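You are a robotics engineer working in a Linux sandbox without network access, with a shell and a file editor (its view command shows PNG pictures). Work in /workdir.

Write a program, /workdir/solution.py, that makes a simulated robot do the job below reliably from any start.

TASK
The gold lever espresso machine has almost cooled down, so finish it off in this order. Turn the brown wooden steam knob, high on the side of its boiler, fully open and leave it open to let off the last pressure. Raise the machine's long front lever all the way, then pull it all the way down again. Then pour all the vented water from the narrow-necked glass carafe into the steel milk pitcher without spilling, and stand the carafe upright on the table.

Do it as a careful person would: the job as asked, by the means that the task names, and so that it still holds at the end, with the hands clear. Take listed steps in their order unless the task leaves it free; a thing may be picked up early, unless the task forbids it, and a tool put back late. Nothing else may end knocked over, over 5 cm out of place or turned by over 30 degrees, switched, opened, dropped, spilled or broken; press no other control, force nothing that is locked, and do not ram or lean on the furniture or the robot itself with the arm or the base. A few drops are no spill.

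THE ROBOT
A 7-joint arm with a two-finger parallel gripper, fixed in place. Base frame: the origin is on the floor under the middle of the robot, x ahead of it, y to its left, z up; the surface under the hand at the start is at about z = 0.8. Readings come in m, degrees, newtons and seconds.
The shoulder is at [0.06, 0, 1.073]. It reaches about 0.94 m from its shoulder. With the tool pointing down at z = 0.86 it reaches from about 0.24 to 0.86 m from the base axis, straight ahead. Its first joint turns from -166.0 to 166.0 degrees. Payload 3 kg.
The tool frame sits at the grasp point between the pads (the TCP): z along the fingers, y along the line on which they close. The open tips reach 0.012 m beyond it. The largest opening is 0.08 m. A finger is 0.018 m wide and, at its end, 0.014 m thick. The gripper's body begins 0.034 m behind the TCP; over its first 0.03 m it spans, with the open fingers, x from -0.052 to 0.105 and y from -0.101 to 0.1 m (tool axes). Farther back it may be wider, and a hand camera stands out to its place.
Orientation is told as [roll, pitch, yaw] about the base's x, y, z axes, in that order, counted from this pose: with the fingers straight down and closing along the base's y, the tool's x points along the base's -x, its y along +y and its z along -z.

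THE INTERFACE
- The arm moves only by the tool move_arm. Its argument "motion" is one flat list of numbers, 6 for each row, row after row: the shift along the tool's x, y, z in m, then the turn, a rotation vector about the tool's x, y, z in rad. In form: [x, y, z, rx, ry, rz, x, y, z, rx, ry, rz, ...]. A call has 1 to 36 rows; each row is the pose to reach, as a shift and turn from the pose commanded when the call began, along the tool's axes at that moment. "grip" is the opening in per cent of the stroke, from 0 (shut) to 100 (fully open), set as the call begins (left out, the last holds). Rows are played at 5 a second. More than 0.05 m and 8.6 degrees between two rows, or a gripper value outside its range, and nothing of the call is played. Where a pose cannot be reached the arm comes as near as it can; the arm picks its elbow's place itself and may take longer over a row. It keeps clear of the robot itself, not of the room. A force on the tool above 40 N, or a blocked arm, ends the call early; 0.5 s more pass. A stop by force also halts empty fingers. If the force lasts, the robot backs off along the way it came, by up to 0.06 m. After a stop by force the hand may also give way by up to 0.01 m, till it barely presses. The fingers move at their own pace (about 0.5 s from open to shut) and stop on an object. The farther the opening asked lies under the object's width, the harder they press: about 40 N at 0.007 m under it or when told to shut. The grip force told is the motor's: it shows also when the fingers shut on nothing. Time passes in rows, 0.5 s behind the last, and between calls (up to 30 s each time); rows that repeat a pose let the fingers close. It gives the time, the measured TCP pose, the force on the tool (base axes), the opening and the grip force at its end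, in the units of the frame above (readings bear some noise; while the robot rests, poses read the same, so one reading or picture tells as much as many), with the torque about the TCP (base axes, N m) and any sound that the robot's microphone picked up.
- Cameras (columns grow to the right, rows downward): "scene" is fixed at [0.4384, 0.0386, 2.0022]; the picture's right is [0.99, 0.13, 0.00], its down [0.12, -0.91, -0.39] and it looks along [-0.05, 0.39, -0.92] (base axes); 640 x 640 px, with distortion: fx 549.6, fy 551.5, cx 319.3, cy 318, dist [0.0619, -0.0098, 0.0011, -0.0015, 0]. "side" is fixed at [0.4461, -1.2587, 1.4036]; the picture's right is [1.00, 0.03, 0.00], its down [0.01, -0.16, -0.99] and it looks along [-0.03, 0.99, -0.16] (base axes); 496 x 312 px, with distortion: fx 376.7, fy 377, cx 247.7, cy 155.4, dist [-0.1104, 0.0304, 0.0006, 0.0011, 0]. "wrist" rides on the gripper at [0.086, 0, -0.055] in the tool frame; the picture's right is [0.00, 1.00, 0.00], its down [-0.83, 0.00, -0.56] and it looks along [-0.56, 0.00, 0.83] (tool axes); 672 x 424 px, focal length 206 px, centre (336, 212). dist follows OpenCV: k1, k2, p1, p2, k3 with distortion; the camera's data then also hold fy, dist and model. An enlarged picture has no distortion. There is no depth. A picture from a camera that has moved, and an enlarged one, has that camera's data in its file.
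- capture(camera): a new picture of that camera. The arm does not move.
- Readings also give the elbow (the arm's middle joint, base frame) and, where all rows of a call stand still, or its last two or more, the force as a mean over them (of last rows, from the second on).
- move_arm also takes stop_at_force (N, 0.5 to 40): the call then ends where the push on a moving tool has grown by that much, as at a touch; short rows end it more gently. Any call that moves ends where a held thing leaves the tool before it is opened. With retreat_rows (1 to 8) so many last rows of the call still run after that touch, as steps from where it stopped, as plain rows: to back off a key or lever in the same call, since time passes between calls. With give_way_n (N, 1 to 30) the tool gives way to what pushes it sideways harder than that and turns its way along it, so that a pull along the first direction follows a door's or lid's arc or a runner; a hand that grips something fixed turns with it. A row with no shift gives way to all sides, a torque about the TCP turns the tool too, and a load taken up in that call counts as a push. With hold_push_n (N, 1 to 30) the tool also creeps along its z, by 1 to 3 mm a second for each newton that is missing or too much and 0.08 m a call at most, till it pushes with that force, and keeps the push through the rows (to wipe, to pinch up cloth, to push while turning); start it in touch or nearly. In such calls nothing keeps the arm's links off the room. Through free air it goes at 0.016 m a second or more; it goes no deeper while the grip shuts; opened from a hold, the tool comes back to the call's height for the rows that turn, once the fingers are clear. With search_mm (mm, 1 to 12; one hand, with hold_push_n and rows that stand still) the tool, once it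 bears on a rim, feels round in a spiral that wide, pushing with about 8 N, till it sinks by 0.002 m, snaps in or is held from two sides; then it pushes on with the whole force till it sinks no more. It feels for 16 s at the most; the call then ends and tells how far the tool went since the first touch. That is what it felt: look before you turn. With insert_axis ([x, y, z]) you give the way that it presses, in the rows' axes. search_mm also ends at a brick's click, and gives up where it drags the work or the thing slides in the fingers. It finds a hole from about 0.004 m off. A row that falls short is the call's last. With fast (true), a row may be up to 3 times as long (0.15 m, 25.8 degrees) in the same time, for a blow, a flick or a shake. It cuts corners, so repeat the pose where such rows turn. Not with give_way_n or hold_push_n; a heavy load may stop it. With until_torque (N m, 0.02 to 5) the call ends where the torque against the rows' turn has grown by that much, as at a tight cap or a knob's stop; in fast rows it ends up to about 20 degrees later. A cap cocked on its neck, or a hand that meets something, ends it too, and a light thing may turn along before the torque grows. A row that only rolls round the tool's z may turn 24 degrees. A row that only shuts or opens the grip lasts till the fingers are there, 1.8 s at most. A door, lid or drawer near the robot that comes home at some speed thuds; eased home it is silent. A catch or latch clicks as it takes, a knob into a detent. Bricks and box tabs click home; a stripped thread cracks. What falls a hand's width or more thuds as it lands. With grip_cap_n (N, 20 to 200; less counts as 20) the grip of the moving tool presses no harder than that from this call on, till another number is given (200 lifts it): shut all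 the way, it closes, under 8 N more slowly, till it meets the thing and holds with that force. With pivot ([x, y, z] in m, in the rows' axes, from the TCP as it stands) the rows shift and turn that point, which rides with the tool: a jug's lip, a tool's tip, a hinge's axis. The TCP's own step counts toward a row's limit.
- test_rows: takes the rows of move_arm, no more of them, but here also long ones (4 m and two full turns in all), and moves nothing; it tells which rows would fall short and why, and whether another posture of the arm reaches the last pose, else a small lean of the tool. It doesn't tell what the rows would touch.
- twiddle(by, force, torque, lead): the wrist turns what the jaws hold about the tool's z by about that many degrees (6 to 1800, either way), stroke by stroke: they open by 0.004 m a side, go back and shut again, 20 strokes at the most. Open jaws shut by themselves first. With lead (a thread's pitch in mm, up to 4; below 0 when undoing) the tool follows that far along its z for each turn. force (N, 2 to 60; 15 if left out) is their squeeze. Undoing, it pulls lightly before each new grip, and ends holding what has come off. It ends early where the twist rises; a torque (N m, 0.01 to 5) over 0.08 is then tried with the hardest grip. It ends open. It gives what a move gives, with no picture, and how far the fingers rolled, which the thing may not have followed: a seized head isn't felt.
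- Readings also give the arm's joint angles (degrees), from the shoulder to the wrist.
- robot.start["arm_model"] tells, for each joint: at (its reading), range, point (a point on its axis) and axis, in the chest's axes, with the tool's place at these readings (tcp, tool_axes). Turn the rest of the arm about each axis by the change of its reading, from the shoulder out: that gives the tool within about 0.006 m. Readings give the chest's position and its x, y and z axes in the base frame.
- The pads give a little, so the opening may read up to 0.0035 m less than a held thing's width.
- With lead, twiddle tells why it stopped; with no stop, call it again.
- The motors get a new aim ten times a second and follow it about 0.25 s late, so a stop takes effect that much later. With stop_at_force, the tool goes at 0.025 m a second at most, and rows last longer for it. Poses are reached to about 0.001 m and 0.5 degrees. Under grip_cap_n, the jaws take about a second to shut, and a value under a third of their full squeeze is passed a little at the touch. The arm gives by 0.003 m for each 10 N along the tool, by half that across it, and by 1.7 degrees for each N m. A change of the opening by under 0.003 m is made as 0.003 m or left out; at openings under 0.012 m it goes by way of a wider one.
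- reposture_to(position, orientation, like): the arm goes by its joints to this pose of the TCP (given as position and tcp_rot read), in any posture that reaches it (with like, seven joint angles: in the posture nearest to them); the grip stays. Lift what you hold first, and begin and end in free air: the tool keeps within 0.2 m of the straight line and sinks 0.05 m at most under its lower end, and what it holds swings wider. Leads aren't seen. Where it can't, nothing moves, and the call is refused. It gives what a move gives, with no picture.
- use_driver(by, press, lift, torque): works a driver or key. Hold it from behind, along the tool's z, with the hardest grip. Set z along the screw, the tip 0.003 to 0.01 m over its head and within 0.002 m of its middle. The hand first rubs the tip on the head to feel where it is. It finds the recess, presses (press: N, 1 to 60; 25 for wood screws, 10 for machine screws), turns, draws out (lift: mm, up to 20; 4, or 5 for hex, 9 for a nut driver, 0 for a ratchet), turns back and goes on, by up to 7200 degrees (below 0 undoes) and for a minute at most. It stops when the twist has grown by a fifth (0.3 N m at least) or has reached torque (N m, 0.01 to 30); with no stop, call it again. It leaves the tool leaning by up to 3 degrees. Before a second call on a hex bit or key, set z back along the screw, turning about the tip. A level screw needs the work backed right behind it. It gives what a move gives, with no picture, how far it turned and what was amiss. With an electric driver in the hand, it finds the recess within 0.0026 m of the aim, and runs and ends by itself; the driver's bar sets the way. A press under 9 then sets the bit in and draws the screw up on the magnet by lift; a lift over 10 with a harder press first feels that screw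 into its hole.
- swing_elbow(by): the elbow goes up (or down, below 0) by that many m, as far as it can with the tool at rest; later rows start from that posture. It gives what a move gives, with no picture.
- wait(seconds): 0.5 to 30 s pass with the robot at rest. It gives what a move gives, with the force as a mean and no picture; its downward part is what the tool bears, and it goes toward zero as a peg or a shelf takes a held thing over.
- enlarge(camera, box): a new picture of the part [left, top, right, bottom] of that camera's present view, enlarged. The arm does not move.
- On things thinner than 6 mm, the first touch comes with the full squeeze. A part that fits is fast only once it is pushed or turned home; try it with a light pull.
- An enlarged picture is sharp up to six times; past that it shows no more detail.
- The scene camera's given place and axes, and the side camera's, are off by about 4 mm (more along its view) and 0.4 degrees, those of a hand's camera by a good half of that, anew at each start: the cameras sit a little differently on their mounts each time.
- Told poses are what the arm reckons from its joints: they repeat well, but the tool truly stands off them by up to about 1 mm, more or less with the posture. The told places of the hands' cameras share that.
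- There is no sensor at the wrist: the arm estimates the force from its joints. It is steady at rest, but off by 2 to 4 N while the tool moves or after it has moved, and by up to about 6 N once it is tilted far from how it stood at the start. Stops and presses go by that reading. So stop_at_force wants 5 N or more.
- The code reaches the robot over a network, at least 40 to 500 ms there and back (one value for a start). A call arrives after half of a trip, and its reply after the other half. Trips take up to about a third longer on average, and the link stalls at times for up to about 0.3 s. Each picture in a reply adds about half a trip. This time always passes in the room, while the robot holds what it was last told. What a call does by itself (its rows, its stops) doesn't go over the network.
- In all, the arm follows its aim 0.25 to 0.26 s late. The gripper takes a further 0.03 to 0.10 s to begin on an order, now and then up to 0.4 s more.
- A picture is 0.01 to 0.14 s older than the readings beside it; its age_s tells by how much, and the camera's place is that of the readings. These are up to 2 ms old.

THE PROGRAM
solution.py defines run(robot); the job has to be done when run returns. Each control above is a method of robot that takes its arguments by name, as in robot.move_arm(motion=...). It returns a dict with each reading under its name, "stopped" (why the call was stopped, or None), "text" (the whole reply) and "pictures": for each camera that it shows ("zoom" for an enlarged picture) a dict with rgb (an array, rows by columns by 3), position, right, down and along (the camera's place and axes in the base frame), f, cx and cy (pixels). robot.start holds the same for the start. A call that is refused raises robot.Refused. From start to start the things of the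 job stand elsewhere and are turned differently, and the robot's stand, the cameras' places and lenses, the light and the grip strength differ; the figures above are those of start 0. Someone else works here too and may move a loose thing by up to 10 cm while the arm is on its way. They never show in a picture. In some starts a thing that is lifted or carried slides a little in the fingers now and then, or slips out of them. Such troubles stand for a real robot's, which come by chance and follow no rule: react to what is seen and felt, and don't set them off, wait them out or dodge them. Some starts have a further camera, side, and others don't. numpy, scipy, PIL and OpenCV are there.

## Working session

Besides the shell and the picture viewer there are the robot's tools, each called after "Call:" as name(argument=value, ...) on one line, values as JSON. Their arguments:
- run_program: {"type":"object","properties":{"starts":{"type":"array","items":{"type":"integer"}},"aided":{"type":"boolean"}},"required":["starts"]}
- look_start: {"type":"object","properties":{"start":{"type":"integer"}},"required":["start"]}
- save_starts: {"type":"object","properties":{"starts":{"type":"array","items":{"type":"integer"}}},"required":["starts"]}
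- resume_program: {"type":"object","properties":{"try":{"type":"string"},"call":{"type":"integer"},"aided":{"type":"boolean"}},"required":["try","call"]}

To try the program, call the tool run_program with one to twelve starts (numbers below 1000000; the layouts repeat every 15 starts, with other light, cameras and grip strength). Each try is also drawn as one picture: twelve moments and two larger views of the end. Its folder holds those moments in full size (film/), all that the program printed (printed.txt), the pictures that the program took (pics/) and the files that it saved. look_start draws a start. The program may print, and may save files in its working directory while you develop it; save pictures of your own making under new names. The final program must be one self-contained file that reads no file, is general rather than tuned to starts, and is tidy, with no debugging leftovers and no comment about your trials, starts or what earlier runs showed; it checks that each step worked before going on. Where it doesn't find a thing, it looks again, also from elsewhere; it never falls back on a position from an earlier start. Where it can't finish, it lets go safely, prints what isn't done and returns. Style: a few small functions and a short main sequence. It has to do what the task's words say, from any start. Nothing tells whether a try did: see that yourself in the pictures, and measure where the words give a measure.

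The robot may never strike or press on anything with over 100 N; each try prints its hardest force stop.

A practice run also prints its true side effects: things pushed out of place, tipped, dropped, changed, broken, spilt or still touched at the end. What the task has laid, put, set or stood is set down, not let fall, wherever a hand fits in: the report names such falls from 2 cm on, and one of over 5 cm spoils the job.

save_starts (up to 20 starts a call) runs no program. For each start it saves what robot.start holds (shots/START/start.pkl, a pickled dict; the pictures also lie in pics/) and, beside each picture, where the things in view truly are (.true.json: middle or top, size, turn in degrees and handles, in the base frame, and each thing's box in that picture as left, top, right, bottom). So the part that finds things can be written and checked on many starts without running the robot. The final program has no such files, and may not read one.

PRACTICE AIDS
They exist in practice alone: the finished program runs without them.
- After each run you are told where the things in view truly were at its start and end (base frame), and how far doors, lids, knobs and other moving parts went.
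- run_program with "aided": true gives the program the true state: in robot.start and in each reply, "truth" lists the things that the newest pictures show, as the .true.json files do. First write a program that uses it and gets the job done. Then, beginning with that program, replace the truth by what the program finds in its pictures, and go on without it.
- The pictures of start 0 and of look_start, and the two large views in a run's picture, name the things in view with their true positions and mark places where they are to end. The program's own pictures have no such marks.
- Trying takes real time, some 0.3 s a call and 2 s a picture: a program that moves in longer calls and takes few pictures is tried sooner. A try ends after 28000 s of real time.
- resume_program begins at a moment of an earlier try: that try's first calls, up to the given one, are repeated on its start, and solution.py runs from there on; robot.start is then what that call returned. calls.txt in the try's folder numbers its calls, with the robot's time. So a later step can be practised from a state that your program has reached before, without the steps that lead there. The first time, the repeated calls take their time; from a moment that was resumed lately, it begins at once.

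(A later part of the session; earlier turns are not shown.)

```bash
mkdir -p /workdir/src; cd /workdir; cat > src/a_head.py <<'E'
"""Vent the lever espresso machine, work its lever, and pour the carafe into the milk pitcher.

Poses are 4 x 4 matrices in the base frame; lengths are in m and angles in degrees.
"""
import cv2
import numpy as np
from scipy import ndimage
from scipy.spatial.transform import Rotation

X, Y, Z = np.eye(3)
TOOL_DOWN = np.diag([-1.0, 1.0, -1.0])
CAMERA_PLACE, CAMERA_SIGHT = np.array([0.086, 0, -0.055]), np.array([-0.563, 0, 0.8265])

# The machine in its own frame: origin on the table under the boiler, lever along -x, knob along -y.
KNOB = np.array([0, -0.121, 0.228])
LEVER_PIVOT = np.array([-0.091, 0, 0.278])
LEVER_DROOP, LEVER_TRAVEL, LEVER_HOLD = 8, 62, 0.297
LEVER_BULK = ((-0.09, 0, 0.278), (-0.40, 0, 0.236), 0.018)
KNOB_BULK = [((0, -0.05, 0.228), (0, -0.115, 0.228), 0.024),        # valve and knob
             ((-0.01, -0.08, 0.21), (-0.067, -0.138, 0.191), 0.008),  # steam wand
             ((-0.067, -0.138, 0.191), (-0.083, -0.148, 0.118), 0.006)]
BODY_BULK = [((0, 0, 0.03), (0, 0, 0.255), 0.064),                  # boiler
             ((-0.12, 0, 0.16), (-0.12, 0, 0.25), 0.045),           # group head
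             ((-0.12, 0, 0.15), (-0.218, 0.117, 0.142), 0.014),     # portafilter
             ((-0.008, 0.097, 0.2), (-0.008, 0.097, 0.305), 0.035),  # gauge
             ((0.05, 0, -0.06), (-0.2, 0, -0.06), 0.14)]            # base and drip tray

# The vessels: rim radius and rim height; the carafe is held by its neck.
CARAFE_RIM, CARAFE_TOP, NECK = 0.0355, 0.14, 0.114
PITCHER_RIM, PITCHER_TOP, PITCHER_WITH_HANDLE = 0.0365, 0.095, 0.069
CLUTTER_TOP, CARRY_HEIGHT, LIP_GAP = 0.09, 0.15, 0.008
LOOK_TILT, FULL_TILT = 50, 125

# The robot's own column and post as capsules, and the hand as balls (x, y, z, radius) in the tool frame.
ROBOT_BULK = [((0.06, 0, 0.7), (0.06, 0, 1.09), 0.11), ((-0.16, 0.18, 0.7), (-0.16, 0.18, 1.6), 0.04)]
HAND = np.array(
    [(0, y, -0.055, 0.024) for y in np.linspace(-0.08, 0.08, 7)]
    + [(0, y, -0.088, 0.03) for y in (-0.07, 0, 0.075)]
    + [(0, s * y, z, 0.013) for s in (-1, 1) for y, z in ((0.036, 0.003), (0.046, -0.02))]
    + [(-0.038, 0, -0.063, 0.021), (0.092, 0, -0.066, 0.022), (0, -0.06, -0.128, 0.036)]
    + [(0, 0, z, 0.048) for z in (-0.14, -0.19, -0.24)])
CARAFE = np.array(
    [(0, 0, z, r) for z, r in ((0.04, 0.042), (0.06, 0.04), (0.085, 0.035), (0.11, 0.03))]
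    + [(r * np.cos(a), r * np.sin(a), z, s) for a in np.arange(12) * np.pi / 6
       for r, z, s in ((0.033, 0.137, 0.004), (0.027, 0.011, 0.012))])


class Trouble(Exception):
    """A step could not be done."""


# ---------------------------------------------------------------- geometry

def unit(v):
    return np.asarray(v, float) / np.linalg.norm(v, axis=-1, keepdims=True)


def pose(place=(0, 0, 0), axes=np.eye(3)):
    place, axes = np.asarray(place, float), np.asarray(axes, float)
    out = np.zeros(np.broadcast_shapes(place.shape[:-1], axes.shape[:-2]) + (4, 4))
    out[..., :3, :3], out[..., :3, 3], out[..., 3, 3] = axes, place, 1
    return out


def turn(axis, degrees):
    vectors = np.multiply.outer(np.radians(degrees), unit(axis))
    return pose(axes=Rotation.from_rotvec(vectors.reshape(-1, 3)).as_matrix().reshape(vectors.shape + (3,)))


def facing(z, x):
    """The orientation with this z axis and its x axis as near as can be to x."""
    y = unit(np.cross(z, x))
    return pose(axes=np.column_stack([np.cross(y, unit(z)), y, unit(z)]))


def carried(frames, points):
    """Points given in a frame (or in each of many frames), in the base frame."""
    points = np.asarray(points, float)
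    if points.ndim == 1:
        return frames[..., :3, :3] @ points + frames[..., :3, 3]
    return points @ np.swapaxes(frames[..., :3, :3], -1, -2) + frames[..., None, :3, 3]


def line(start, end, step=0.04, angle=7.0):
    """Poses from just after start to end, at most step and angle apart."""
    shift = end[:3, 3] - start[:3, 3]
    spin = Rotation.from_matrix(end[:3, :3] @ start[:3, :3].T)
    count = max(1, int(np.ceil(max(np.linalg.norm(shift) / step, np.degrees(spin.magnitude()) / angle))))
    parts = np.arange(1, count + 1)[:, None] / count
    axes = Rotation.from_rotvec(parts * spin.as_rotvec()).as_matrix() @ start[:3, :3]
    return list(pose(start[:3, 3] + parts * shift, axes))


def looking(eye, target, top):
    """The tool pose that puts the wrist camera at eye, aimed at target, with its picture's top toward top."""
    return pose(eye) @ facing(np.subtract(target, eye), top) @ facing(CAMERA_SIGHT, X).T @ pose(-CAMERA_PLACE)


def capsule_gap(points, start, end, radius):
    start, span = np.asarray(start), np.subtract(end, start)
    along = np.clip((points - start) @ span / (span @ span), 0, 1)
    return np.linalg.norm(points - start - along[..., None] * span, axis=-1) - radius


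def column_gap(aside, above):
    """Distance from an upright column, for points that far outside its outline and over its top."""
    return np.hypot(np.maximum(aside, 0), np.maximum(above, 0)) + np.minimum(np.maximum(aside, above), 0)

E
cat > src/b_arm.py <<'E'

# ---------------------------------------------------------------- the arm

class Arm:
    """The robot's controls in terms of poses, with a model of its joints."""

    def __init__(self, robot):
        self.robot, self.reading = robot, robot.start
        self.aim = self.measured()
        model = robot.start["arm_model"]
        chest = pose(robot.start["chest position"], np.transpose(robot.start["chest axes"]))
        self.rest = np.radians(model["at"])
        self.low, self.high = np.radians(model["range"]).T
        self.points, self.axes = carried(chest, model["point"]), unit(model["axis"]) @ chest[:3, :3].T
        self.tool = chest @ pose(model["tcp"], Rotation.from_matrix(np.transpose(model["tool_axes"])).as_matrix())

    def measured(self):
        axes = Rotation.from_euler("xyz", self.reading["tcp_rot"], degrees=True).as_matrix()
        return pose(self.reading["position"], axes @ TOOL_DOWN)

    def joints(self):
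        return np.radians(self.reading["joint angles"])

    def play(self, poses, **options):
        """Play poses as rows; returns why they were stopped, or None."""
        for first in range(0, len(poses), 36):
            rows = np.linalg.inv(self.aim) @ np.array(poses[first:first + 36])
            motion = np.hstack([rows[:, :3, 3], Rotation.from_matrix(rows[:, :3, :3]).as_rotvec()])
            self.reading = self.robot.move_arm(motion=motion.ravel().tolist(), **options)
            if self.reading["stopped"]:
                self.aim = self.measured()
                return self.reading["stopped"]
            self.aim = self.aim @ rows[-1]
        return None

    def go(self, *waypoints, step=0.04, angle=7.0, **options):
        """Move through free air along straight lines."""
        if np.linalg.norm(self.aim[:3, 3] - self.reading["position"]) > 0.0015:
            self.aim = self.measured()
        poses = [self.aim]
        for waypoint in waypoints:
            poses += line(poses[-1], waypoint, step, angle)
        stopped = self.play(poses[1:], **options)
        if stopped or np.linalg.norm(self.aim[:3, 3] - self.reading["position"]) > 0.012:
            raise Trouble(f"the arm did not get where it was sent ({stopped or 'it fell short'})")

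    def grip(self, opening, force=200):
        """Set the opening in per cent and return the width that the fingers come to."""
        self.play([self.aim] * 5, grip=opening, grip_cap_n=force)
        return self.reading["width"]

    def swing(self, goal):
        """Go to a posture along the straight line in joint space."""
        start = self.joints()
        count = int(np.ceil(np.abs(goal - start).max() / np.radians(60)))
        for posture in np.linspace(start, goal, count + 1)[1:]:
            tool = self.forward(posture[None])[0][0]
            angles = Rotation.from_matrix(tool[:3, :3] @ TOOL_DOWN).as_euler("xyz", degrees=True)
            self.reading = self.robot.reposture_to(position=tool[:3, 3].tolist(), orientation=angles.tolist(),
                                                   like=np.degrees(posture).tolist())
            self.aim = self.measured()
            if self.reading["stopped"]:
                raise Trouble(f"the arm was stopped on its way ({self.reading['stopped']})")

    def picture(self, camera="wrist"):
        return self.robot.capture(camera=camera)["pictures"][camera]

    def forward(self, joints):
        """Tool poses, and the joints' points and axes, for many postures."""
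        frame, points, axes = np.tile(np.eye(4), (len(joints), 1, 1)), [], []
        for point, axis, angles in zip(self.points, self.axes, np.degrees(joints - self.rest).T):
            points.append(carried(frame, point))
            axes.append(frame[:, :3, :3] @ axis)
            frame = frame @ (pose(point) @ turn(axis, angles) @ pose(-point))
        return frame @ self.tool, np.stack(points, 1), np.stack(axes, 1)

    def inverse(self, joints, goals, rounds):
        """Postures that bring the tool toward goals with the least joint motion, and what is left over."""
        for _ in range(rounds):
            tool, points, axes = self.forward(joints)
            spin = Rotation.from_matrix(goals[..., :3, :3] @ tool[:, :3, :3].transpose(0, 2, 1)).as_rotvec()
            error = np.hstack([goals[..., :3, 3] - tool[:, :3, 3], 0.3 * spin])
            rates = np.concatenate([np.cross(axes, tool[:, None, :3, 3] - points), 0.3 * axes], 2)
            damped = rates.transpose(0, 2, 1) @ rates + 3e-4 * np.eye(6)
            step = (rates @ np.linalg.solve(damped, error[..., None]))[..., 0]
            step /= np.maximum(1, np.abs(step).max(1, keepdims=True) / 0.4)
            joints = np.clip(joints + step, self.low, self.high)
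        return joints, np.linalg.norm(error, axis=1)

    def balls(self, joints, load):
        """Centres and radii of balls that cover the forearm, the hand and its load, for many postures."""
        tool, points, axes = self.forward(joints)
        wrist, forearm, side = points[:, 4], axes[:, 4], axes[:, 5]
        links = [points[:, 3], wrist - 0.26 * forearm, wrist - 0.13 * forearm + 0.06 * side, wrist, wrist + 0.075 * side]
        hand = np.vstack([HAND, load])
        centres = np.concatenate([np.stack(links, 1), carried(tool, hand[:, :3])], 1)
        return centres, np.concatenate([[0.09, 0.065, 0.06, 0.055, 0.057], hand[:, 3]])


# ---------------------------------------------------------------- planning

NO_LOAD = np.zeros((0, 4))


class Room:
    """What the arm has to keep clear of."""

    def __init__(self, machine, bulk):
        self.table = machine[2, 3]
        self.capsules = ROBOT_BULK + [(carried(machine, a), carried(machine, b), r) for a, b, r in bulk]
        self.columns, self.clutter = [], None

    def cost(self, centres, radii):
        """For each posture, how much its balls crowd things."""
        height = centres[..., 2] - self.table
        gaps = [capsule_gap(centres, *capsule) for capsule in self.capsules]
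        gap = (np.min(gaps, 0) - radii).min(-1)
        cost = shortfall(gap, 0.04) + np.where(gap < 0.003, 100, 0) + 100 * shortfall((height - radii).min(-1), 0.025)
        for place, radius, top in self.columns:
            aside = np.linalg.norm(centres[..., :2] - place[:2], axis=-1) - radius
            cost += 100 * shortfall((column_gap(aside, height - top) - radii).min(-1), 0.005)
        if self.clutter is not None:
            cells = np.clip(np.round((centres[..., :2] + REACH) / CELL).astype(int), 0, len(self.clutter) - 1)
            aside = self.clutter[cells[..., 1], cells[..., 0]]
            cost += shortfall((column_gap(aside, height - CLUTTER_TOP) - radii).min(-1), 0.02)
        return cost


def shortfall(value, wanted):
    return np.maximum(0, 1 - value / wanted) ** 2


def posture_cost(arm, room, joints, load=NO_LOAD):
    margin = np.minimum(joints - arm.low, arm.high - joints).min(1)
    return room.cost(*arm.balls(joints, load)) + 5 * shortfall(margin, np.radians(15))


def rehearse(arm, room, joints, paths, load=NO_LOAD):
    """Follow many paths in the model, each from its posture; returns their costs and last postures."""
    joints = np.array(np.broadcast_to(joints, (len(paths), 7)))
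    worst, effort = np.zeros(len(paths)), np.zeros(len(paths))
    for goals in np.swapaxes(paths, 0, 1):
        live = np.flatnonzero(worst < 50)
        if not len(live):
            break
        reached, error = arm.inverse(joints[live], goals[live], 4)
        effort[live] += 0.3 * ((reached - joints[live]) ** 2).sum(1)
        worst[live] = np.maximum(worst[live], posture_cost(arm, room, reached, load) + 100 * (error > 0.002))
        joints[live] = reached
    return np.where(worst < 50, worst + effort, np.inf), joints


def entries(arm, room, paths, tries):
    """Ways to begin the paths: for each, the path's number, first posture, cost and last posture."""
    which = np.repeat(np.arange(len(paths)), tries)
    seeds = np.random.default_rng(0).uniform(arm.low, arm.high, (len(which), 7))
    seeds[::3] = arm.joints() + 0.4 * (seeds[::3] - arm.joints())
    seeds[::tries] = arm.joints()
    first, error = arm.inverse(seeds, paths[which, 0], 30)
    which, first = which[error < 0.001], first[error < 0.001]
    if not len(first):
        return which, first, np.zeros(0), first
    cost, last = rehearse(arm, room, first, paths[which])
    way = first - arm.joints()
    crowding = [room.cost(*arm.balls(arm.joints() + part * way, NO_LOAD)) for part in np.linspace(0.1, 1, 12)]
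    cost += np.max(crowding, 0) + 0.1 * np.linalg.norm(way, axis=1)
    return which, first, np.where(cost < 50, cost, np.inf), last


def begin(arm, room, paths, tries=60):
    """Go to the start of the path that the arm can follow best, and return that path's number."""
    which, first, cost, _ = entries(arm, room, np.array(paths), tries)
    if not np.isfinite(cost).any():
        raise Trouble("the arm finds no clear way there")
    arm.swing(first[cost.argmin()])
    return which[cost.argmin()]

E
cat > src/d_task.py <<'E'

# ---------------------------------------------------------------- the knob

def knob_hold(knob, pitch):
    """The pose that pinches the knob's rim from above its front, camera outward, clear of the steam wand."""
    return knob @ pose(-0.004 * Y) @ turn(Y, pitch) @ turn(Z, 12) @ facing(X, -Y) @ pose(-0.006 * Z)


def steepest_pitch(arm, knob):
    """The steepest pitch at which the knob can be held without stretching the arm fully."""
    upper, lower = np.linalg.norm(arm.points[[1, 4]] - arm.points[3], axis=1)
    for pitch in range(60, 44, -1):
        shoulder = carried(np.linalg.inv(knob_hold(knob, pitch)), arm.points[1])
        wrist = carried(np.linalg.inv(arm.tool), arm.points[4])
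        if np.hypot(shoulder[2] - wrist[2], np.hypot(*shoulder[:2]) - np.hypot(*wrist[:2])) < upper + lower - 0.007:
            return pitch
    return 44


def open_knob(arm, machine):
    knob = machine @ pose(KNOB)
    steep = steepest_pitch(arm, knob)
    way = [knob_hold(knob, steep) @ pose(-back * Z) for back in (0.2, 0.15, 0.1, 0.05, 0)]
    begin(arm, Room(machine, BODY_BULK + [LEVER_BULK]), [way + [knob_hold(knob, steep - 11)]])
    arm.go(way[1], grip=63)
    machine = see_machine(arm, machine)
    knob = machine @ pose(KNOB)
    arm.go(knob_hold(knob, steep) @ pose(-0.045 * Z))
    knob, angle = see_knob(arm, knob)
    stroke = [knob_hold(knob, pitch) for pitch in np.linspace(steep, min(40, steep - 9), 8)]
    arm.go(stroke[0], step=0.005, stop_at_force=8)
    knob, angle = see_knob(arm, knob)
    turned, idle = 0, 0
    for _ in range(20):
        arm.play([stroke[0]] * 5 + stroke, grip=0, grip_cap_n=20)
        print(arm.reading["width"], arm.reading["finger_force"], arm.reading["ft_force"], arm.reading["moment"], arm.reading["stopped"])
        arm.play([arm.aim] * 2 + line(arm.aim, stroke[0], angle=4), grip=63)
        before, angle = angle, see_knob(arm, knob)[1]
        step = (angle - before + 20) % 60 - 20
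        turned += step
        print("knob", turned)
        if step < 3:
            break
    arm.go(way[1], step=0.02)
    return machine


# ---------------------------------------------------------------- the lever

def lever_hold(machine, angle):
    """The pose that holds the lever's handle when the lever is raised by angle."""
    handle = carried(machine @ pose(LEVER_PIVOT) @ turn(Y, angle - LEVER_DROOP), -LEVER_HOLD * X)
    pitch = 52 + 14 * angle / LEVER_TRAVEL
    return pose(handle, machine[:3, :3]) @ turn(Y, pitch) @ facing(X, -Z) @ pose(-0.0035 * Z)


def lever_angle(arm, machine):
    x, _, z = carried(np.linalg.inv(machine) @ arm.measured(), 0.0035 * Z) - LEVER_PIVOT
    return np.degrees(np.arctan2(z, -x)) + LEVER_DROOP


def move_lever(arm, machine, start, end):
    way = np.sign(end - start)
    arm.play([lever_hold(machine, a) for a in np.linspace(start, end - 3 * way, 24)])
    print("near", lever_angle(arm, machine), arm.reading["ft_force"], arm.reading["stopped"])
    stopped = arm.play([lever_hold(machine, end + a * way) for a in np.arange(-2.75, 3, 0.25)], stop_at_force=6)
    print("stop", lever_angle(arm, machine), arm.reading["ft_force"], stopped, arm.reading["truth"][1]["now"])
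    return lever_angle(arm, machine)


def work_lever(arm, machine):
    way = [lever_hold(machine, 0) @ pose(-back * Z) for back in (0.16, 0.12, 0.08, 0.04)]
    arc = [lever_hold(machine, a) for a in np.linspace(0, LEVER_TRAVEL + 2, 9)]
    arm.go(pose(0.08 * Z) @ arm.aim, grip=80)
    begin(arm, Room(machine, BODY_BULK + KNOB_BULK), [way + arc])
    arm.go(way[2])
    machine = see_lever(arm, machine)
    arm.go(lever_hold(machine, 0), step=0.015)
    print("handle", arm.grip(0, 40))
    top = move_lever(arm, machine, 0, LEVER_TRAVEL)
    arm.picture()
    move_lever(arm, machine, top, 0)
    arm.grip(80)
    arm.go(way[2], step=0.02)
    machine = see_lever(arm, machine)
    arm.go(way[0])
    return machine


# ---------------------------------------------------------------- the pour

NECK_HOLD = pose(NECK * Z) @ facing(X, Z) @ pose(-0.002 * Z)


def load_of(hold):
    return np.column_stack([carried(np.linalg.inv(hold), CARAFE[:, :3]), CARAFE[:, 3]])


def pour_shape(side, hold, tilts):
    """Tool poses that tip the carafe toward one side of the hand, its lip low over a pitcher at the origin."""
    balls = np.vstack([HAND, load_of(hold)])
    lip = pose((-0.008, 0, 0)) @ turn(Y, tilts) @ pose((-CARAFE_RIM, 0, -CARAFE_TOP)) @ turn(Z, -side) @ hold
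    centres = carried(lip, balls[:, :3])
    aside = np.maximum(0, np.linalg.norm(centres[..., :2], axis=-1) - PITCHER_WITH_HANDLE)
    room = (balls[:, 3] + LIP_GAP) ** 2 - aside ** 2
    needed = np.where(room > 0, np.sqrt(np.abs(room)) - centres[..., 2], 0).max(1)
    heights = np.maximum(np.maximum.accumulate(needed[::-1])[::-1], 0.018)
    heights = np.maximum(heights, np.interp(tilts, [0, LOOK_TILT, 80], [CARAFE_TOP + CARRY_HEIGHT - PITCHER_TOP, 0.11, 0]))
    return turn(Z, side) @ pose(np.outer(heights + PITCHER_TOP, Z)) @ lip, np.interp(90, tilts, heights)


def heading(tool):
    return np.degrees(np.arctan2(tool[..., 1, 2], tool[..., 0, 2]))


def glide(start, place, spin, count):
    """Level paths from start (poses) to place, turning about the vertical by spin."""
    parts = np.linspace(0, 1, count)
    places = start[..., None, :3, 3] + parts[:, None] * (place - start[..., :3, 3])[..., None, :]
    axes = turn(Z, np.multiply.outer(spin, parts))[..., :3, :3] @ start[..., None, :3, :3]
    return pose(places, axes)


def best_pour(arm, room, joints, starts, base_cost, pitcher, hold):
    """From several lifted poses, the cheapest carry and pour: its cost, start's number, spin and side."""
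    load, spins = load_of(hold), np.arange(-180, 181, 15)
    start, spin = (a.ravel() for a in np.meshgrid(np.arange(len(starts)), spins, indexing="ij"))
    frames = pose(pitcher) @ turn(Z, heading(starts[start]) + spin)
    above = frames @ pose(CARRY_HEIGHT * Z - 0.02 * X) @ hold
    cost, there = rehearse(arm, room, joints[start], glide(starts[start], above[:, :3, 3], spin, 14), load)
    cost += base_cost[start]
    good = np.argsort(cost)[:min(250, np.isfinite(cost).sum())]
    best = (np.inf, 0, 0, 0)
    for side in (-75, -60, -45, 45, 60, 75) if len(good) else ():
        shape, drop = pour_shape(side, hold, np.linspace(0, FULL_TILT, 11))
        total = cost[good] + 20 * drop + rehearse(arm, room, there[good], frames[good, None] @ shape, load)[0]
        best = min(best, (total.min(), start[good[total.argmin()]], spin[good[total.argmin()]], side))
    return best


def way_in(hold):
    """The poses by which the hand comes down behind the carafe and then moves in to the hold."""
    behind = hold @ pose(-0.075 * Z)
    return [pose(up * Z) @ behind for up in (0.3, 0.225, 0.15, 0.075, 0)] + [hold @ pose(-0.035 * Z), hold]


def plan_hold(arm, room, carafe, pitcher):
    holds = pose(carafe) @ turn(Z, np.arange(0, 360, 15)) @ NECK_HOLD
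    which, first, cost, last = entries(arm, room, np.array([way_in(hold) for hold in holds]), 40)
    order = [i for i in np.argsort(cost) if np.isfinite(cost[i])]
    keep = [i for n, i in enumerate(order)
            if not any(which[j] == which[i] and np.abs(last[j] - last[i]).max() < 0.7 for j in order[:n])][:50]
    if not keep:
        raise Trouble("the hand finds no clear way to the carafe")
    lifts = pose(np.outer(np.linspace(0.05, CARRY_HEIGHT, 3), Z)) @ holds[which[keep], None]
    lift_cost, lifted = rehearse(arm, room, last[keep], lifts)
    total, best, spin, side = best_pour(arm, room, lifted, lifts[:, -1], cost[keep] + lift_cost, pitcher, NECK_HOLD)
    print("plan", total, cost[keep[best]], heading(holds[which[keep[best]]]), spin, side, np.degrees(first[keep[best]]).round(), np.degrees(last[keep[best]]).round())
    if not np.isfinite(total):
        raise Trouble("the arm finds no way to pour into the pitcher")
    return heading(holds[which[keep[best]]]), first[keep[best]]


def take_carafe(arm, room, carafe, pitcher):
    yaw, posture = plan_hold(arm, room, carafe, pitcher)
    arm.swing(posture)
    for stage in (0, 2, 4, 6):
        arm.go(way_in(pose(carafe) @ turn(Z, yaw) @ NECK_HOLD)[stage], step=0.03 if stage < 6 else 0.01, grip=100)
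        carafe = see_carafe(arm, carafe)
    print("neck", arm.grip(0, 40), np.degrees(arm.joints()).round())
    return carafe


def pour(arm, room, pitcher):
    stand = arm.aim
    arm.go(pose(CARRY_HEIGHT * Z) @ stand, step=0.015)
    hold = see_hold(arm)
    lifted = arm.aim
    cost, _, spin, side = best_pour(arm, room, arm.joints()[None], lifted[None], np.zeros(1), pitcher, hold)
    print("pour", cost, spin, side)
    tilts = np.arange(FULL_TILT + 1)
    shape = turn(Z, heading(lifted) + spin) @ pour_shape(side, hold, tilts)[0]
    carry = glide(lifted, (pose(pitcher) @ shape[0])[:3, 3], spin, 14)
    arm.go(*carry[1:], step=0.025, angle=5)
    arm.go(*(pose(pitcher) @ shape[5:LOOK_TILT + 1:5]), angle=5.5)
    for _ in range(4):
        before, pitcher = pitcher, see_pitcher(arm, pitcher)
        if np.linalg.norm(pitcher - before) < 0.004:
            break
        arm.go(pose(pitcher) @ shape[LOOK_TILT], step=0.015)
    for a, b in ((LOOK_TILT + 1, 80), (80, 92), (92, 104), (104, 126)):
        arm.go(*(pose(pitcher) @ shape[a:b]))
        print("tilt", b, np.degrees(arm.joints()).round(), arm.reading["ft_force"], arm.reading["width"])
        arm.picture()
    arm.reading = arm.robot.wait(seconds=3)
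    see_hold(arm)
    arm.go(*(pose(pitcher) @ shape[::-5]), angle=5.5)
    arm.go(*carry[::-1], step=0.03)
    see_hold(arm)
    arm.go(pose(0.012 * Z) @ stand, step=0.02)
    print(arm.play(line(arm.aim, pose(-0.004 * Z) @ stand, 0.001), stop_at_force=6), arm.measured()[2, 3] - stand[2, 3])
    arm.grip(100)
    arm.go(*way_in(stand)[-2:1:-1], step=0.02)
    arm.picture()


def run(robot):
    arm = Arm(robot)
    machine = find_machine(arm)
    if not SKIP:
        machine = open_knob(arm, machine)
        machine = work_lever(arm, machine)
    room = Room(machine, BODY_BULK + KNOB_BULK + [LEVER_BULK])
    carafe, pitcher = survey(arm, room, machine)
    room.columns = [(pitcher, PITCHER_WITH_HANDLE, PITCHER_TOP)]
    take_carafe(arm, room, carafe, pitcher)
    pour(arm, room, pitcher)
E
cat > dev/aided.py <<'E'

import pickle, time
SKIP = False
REACH, CELL = 1.1, 0.005
KNOWN = {}
def note(r):
    for t in r.get("truth", []):
        KNOWN[t["name"]] = t
def shot(arm, cam, tag, at=None, size=None, base=None):
    if at is None:
        r = arm.robot.capture(camera=cam); pic = r["pictures"][cam]
    else:
        d = at - base["position"]; z = d @ base["along"]; h = 0.5 * size * base["f"] / z
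        u = base["cx"] + base["f"] * (d @ base["right"]) / z; v = base["cy"] + base["f"] * (d @ base["down"]) / z
        H, W = base["rgb"].shape[:2]
        box = [int(max(0, u - h)), int(max(0, v - h)), int(min(W, u + h)), int(min(H, v + h))]
        if box[2] - box[0] < 8 or box[3] - box[1] < 8: return None
        r = arm.robot.enlarge(camera=cam, box=box); pic = r["pictures"]["zoom"]
    note(r)
    LOG.append(dict(tag=tag, cam=cam, zoom=at is not None, pic=pic, tool=arm.measured(), truth=dict(KNOWN), width=arm.reading["width"]))
    return pic
LOG = []
def true_machine():
    k = KNOWN["steam knob"]; ey = -unit(k["axis"])
    return pose(np.array(k["centre"]) + 0.12 * ey - [0, 0, 0.228], np.column_stack([np.cross(ey, Z), ey, Z]))
def true_foot(name):
    return np.array(KNOWN[name]["centre"][:2] + [0.8])
def find_machine(arm):
    note(arm.robot.start); m = true_machine()
    shot(arm, "scene", "machine", carried(m, (-0.17, 0, 0.2)), 0.55, arm.robot.start["pictures"]["scene"])
    return m
def see_machine(arm, m):
    b = shot(arm, "wrist", "machine"); shot(arm, "wrist", "machine", carried(m, (-0.05, -0.03, 0.22)), 0.3, b); return true_machine()
def see_knob(arm, knob):
    shot(arm, "wrist", "knob", knob[:3, 3], 0.08, wrist_view(arm)); return knob, KNOWN["steam knob"]["now"]
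def wrist_view(arm):
    c = arm.measured() @ pose(CAMERA_PLACE) @ facing(CAMERA_SIGHT, X)
    return dict(arm.robot.start["pictures"]["wrist"], position=c[:3, 3], right=c[:3, 1], down=-c[:3, 0], along=c[:3, 2])
def see_lever(arm, m):
    shot(arm, "wrist", "lever"); return m
def survey(arm, room, machine):
    az = np.degrees(np.arctan2(machine[1, 3], machine[0, 3])) - 25
    f = turn(Z, az); eye = carried(f, (0.42, 0, room.table + 0.55))
    begin(arm, room, [[looking(eye, carried(f, (0.55, 0, room.table)), -f[:3, 0])]])
    arm.grip(100)
    b = shot(arm, "wrist", "survey"); s = shot(arm, "scene", "survey")
    c, p = true_foot("glass carafe"), true_foot("milk pitcher")
    shot(arm, "wrist", "survey", c + 0.1 * Z, 0.2, b); shot(arm, "wrist", "survey", p + 0.07 * Z, 0.2, b)
    room.clutter = clutter_map(s, room.table, c)
    return c, p
def clutter_map(pic, table, carafe):
    g = np.arange(-REACH, REACH, CELL); P = np.stack(np.meshgrid(g, g), -1)
    mask = np.zeros(P.shape[:2], bool)
    for t in [t for l in LOG for t in l["truth"].values()] + ALL:
        if "centre" in t and "size" in t and t["name"] != "glass carafe" and t["size"][2] > 0.03:
            mask |= np.linalg.norm(P - t["centre"][:2], axis=-1) < max(t["size"][:2]) / 2
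    return ndimage.distance_transform_edt(~mask) * CELL
ALL = []
def see_carafe(arm, c):
    shot(arm, "wrist", "carafe"); n = true_foot("glass carafe")
    if np.linalg.norm(n - c) > 0.003: print("CARAFE MOVED", c, n, arm.reading["position"])
    return n
def see_pitcher(arm, p):
    shot(arm, "wrist", "pitcher"); shot(arm, "scene", "pitcher"); n = true_foot("milk pitcher")
    if np.linalg.norm(n - p) > 0.003: print("PITCHER MOVED", p, n, arm.reading["position"])
    return n
def see_hold(arm):
    shot(arm, "wrist", "hold"); t = KNOWN["glass carafe"]
    print("held", (1000 * carried(np.linalg.inv(arm.measured()), t["centre"])).round(1), t["tilt"], arm.reading["width"])
    return NECK_HOLD
_run = run
def run(robot):
    try:
        _run(robot)
    finally:
        for l in LOG: l["pic"] = dict(l["pic"], rgb=cv2.imencode(".png", l["pic"]["rgb"])[1])
        pickle.dump(LOG, open("log.pkl", "wb"))
E
cat src/a_head.py src/b_arm.py src/d_task.py dev/aided.py > solution.py
cat > dev/t8.py <<'E'
import sys,pickle,json,time
exec(open('solution.py').read())
class R: pass
for s in map(int,sys.argv[1:]):
    r=R(); r.start=pickle.load(open(f'shots/{s}/start.pkl','rb')); KNOWN.clear()
    note({'truth':json.load(open(f'shots/{s}/pics/000_scene.true.json'))['things']})
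    arm=Arm(r); m=true_machine(); room=Room(m,BODY_BULK+KNOB_BULK+[LEVER_BULK]); c,p=true_foot('glass carafe'),true_foot('milk pitcher')
    room.columns=[(p,PITCHER_WITH_HANDLE,PITCHER_TOP)]
    t=time.time(); print(s,steepest_pitch(arm,m@pose(KNOB)),end=' ')
    try: plan_hold(arm,room,c,p)
    except Trouble as e: print(e)
    print('   %.1fs'%(time.time()-t))
E
python3 dev/t8.py $(seq 0 14)
```

```text
0 51 plan 1.0728827196280064 0.2139909948281021 150.0 -30 60 [ 14.   7. -18. 110.  49. 144.  41.] [ 18.  29. -13. 127.  41. 113.  11.]
   0.8s
1 51 plan 1.084188124315359 0.31779810130877195 150.0 -45 45 [ 24.  12. -37. 104.  40. 153.  29.] [ 26.  33. -29. 125.  34. 120.   1.]
   1.0s
2 51 plan 1.0648414006026699 0.22193892151489927 150.0 -30 60 [  4.  10. -15. 104.  41. 150.  34.] [  8.  29. -11. 125.  31. 115.   9.]
   1.1s
3 51 plan 1.0702117958611184 0.26646571899747296 135.0 -45 45 [  9.   6. -27. 111.  50. 144.  41.] [ 13.  29. -21. 128.  44. 115.   9.]
   1.1s
4 58 plan 0.9866305467808105 0.31534236230296286 89.99999999999999 0 60 [ 58. -63. -86. 110.  26. 102.  84.] [  66.  -74. -113.  124.    4.   84.   63.]
   1.3s
5 51 plan 1.5003165153022735 0.2759762510615163 119.99999999999999 -30 60 [  3.  11. -25. 106.  64. 136.  50.] [  8.  34. -20. 119.  58. 115.  17.]
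   0.8s
6 60 plan 0.9634502030861186 0.29154999531187537 59.99999999999999 60 -45 [-62.  23. -23.  91.  70. 141.  54.] [-55.  41. -20. 106.  60. 120.  21.]
   1.5s
7 51 plan 0.7932561131508877 0.21980765552319553 135.0 -45 45 [  9.  18. -10.  96.  70. 131.  57.] [ 16.  39.  -7. 108.  62. 111.  26.]
   0.9s
8 52 plan 0.934084746076001 0.26135497490959747 75.0 -75 45 [-64.  24. -34.  87.  33. 162.  19.] [-61.  38. -26. 114.  27. 125.  -1.]
   1.3s
9 51 plan 1.054506224234632 0.18632507035792137 -165.00000000000003 -75 60 [ 34.   6.   2. 110.  41. 147.  37.] [ 38.  26.   5. 130.  30. 109.  13.]
   0.8s
10 51 plan 0.8577660966485499 0.1937147427541079 165.0 90 -45 [-53.  10.  -4. 107. -62. 132. -53.] [-59.  32.  -6. 120. -52. 105. -24.]
   1.3s
11 51 plan 0.8059298151228915 0.22064950284884974 165.0 -75 45 [ 40.   4. -13. 115.  63. 131.  50.] [ 46.  29.  -8. 127.  57. 108.  18.]
   0.8s
12 51 plan 0.7746471066716122 0.22782494100438544 105.00000000000001 -15 45 [ 12.  12. -19. 106.  83. 111.  60.] [ 15.  39. -13. 110.  86. 102.  31.]
   0.8s
13 51 plan 0.7984386052857291 0.19400005810030702 180.0 -15 -45 [  5.  22.  -1.  85.  14. 162.  13.] [  6.  34.   1. 115.   7. 121.   4.]
   1.2s
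14 51 plan 1.335767570401194 0.2225335094424049 119.99999999999999 -15 60 [ -6.  11.  -4. 107.  69. 125.  55.] [  0.  34.  -1. 117.  63. 105.  25.]
   0.9s
```

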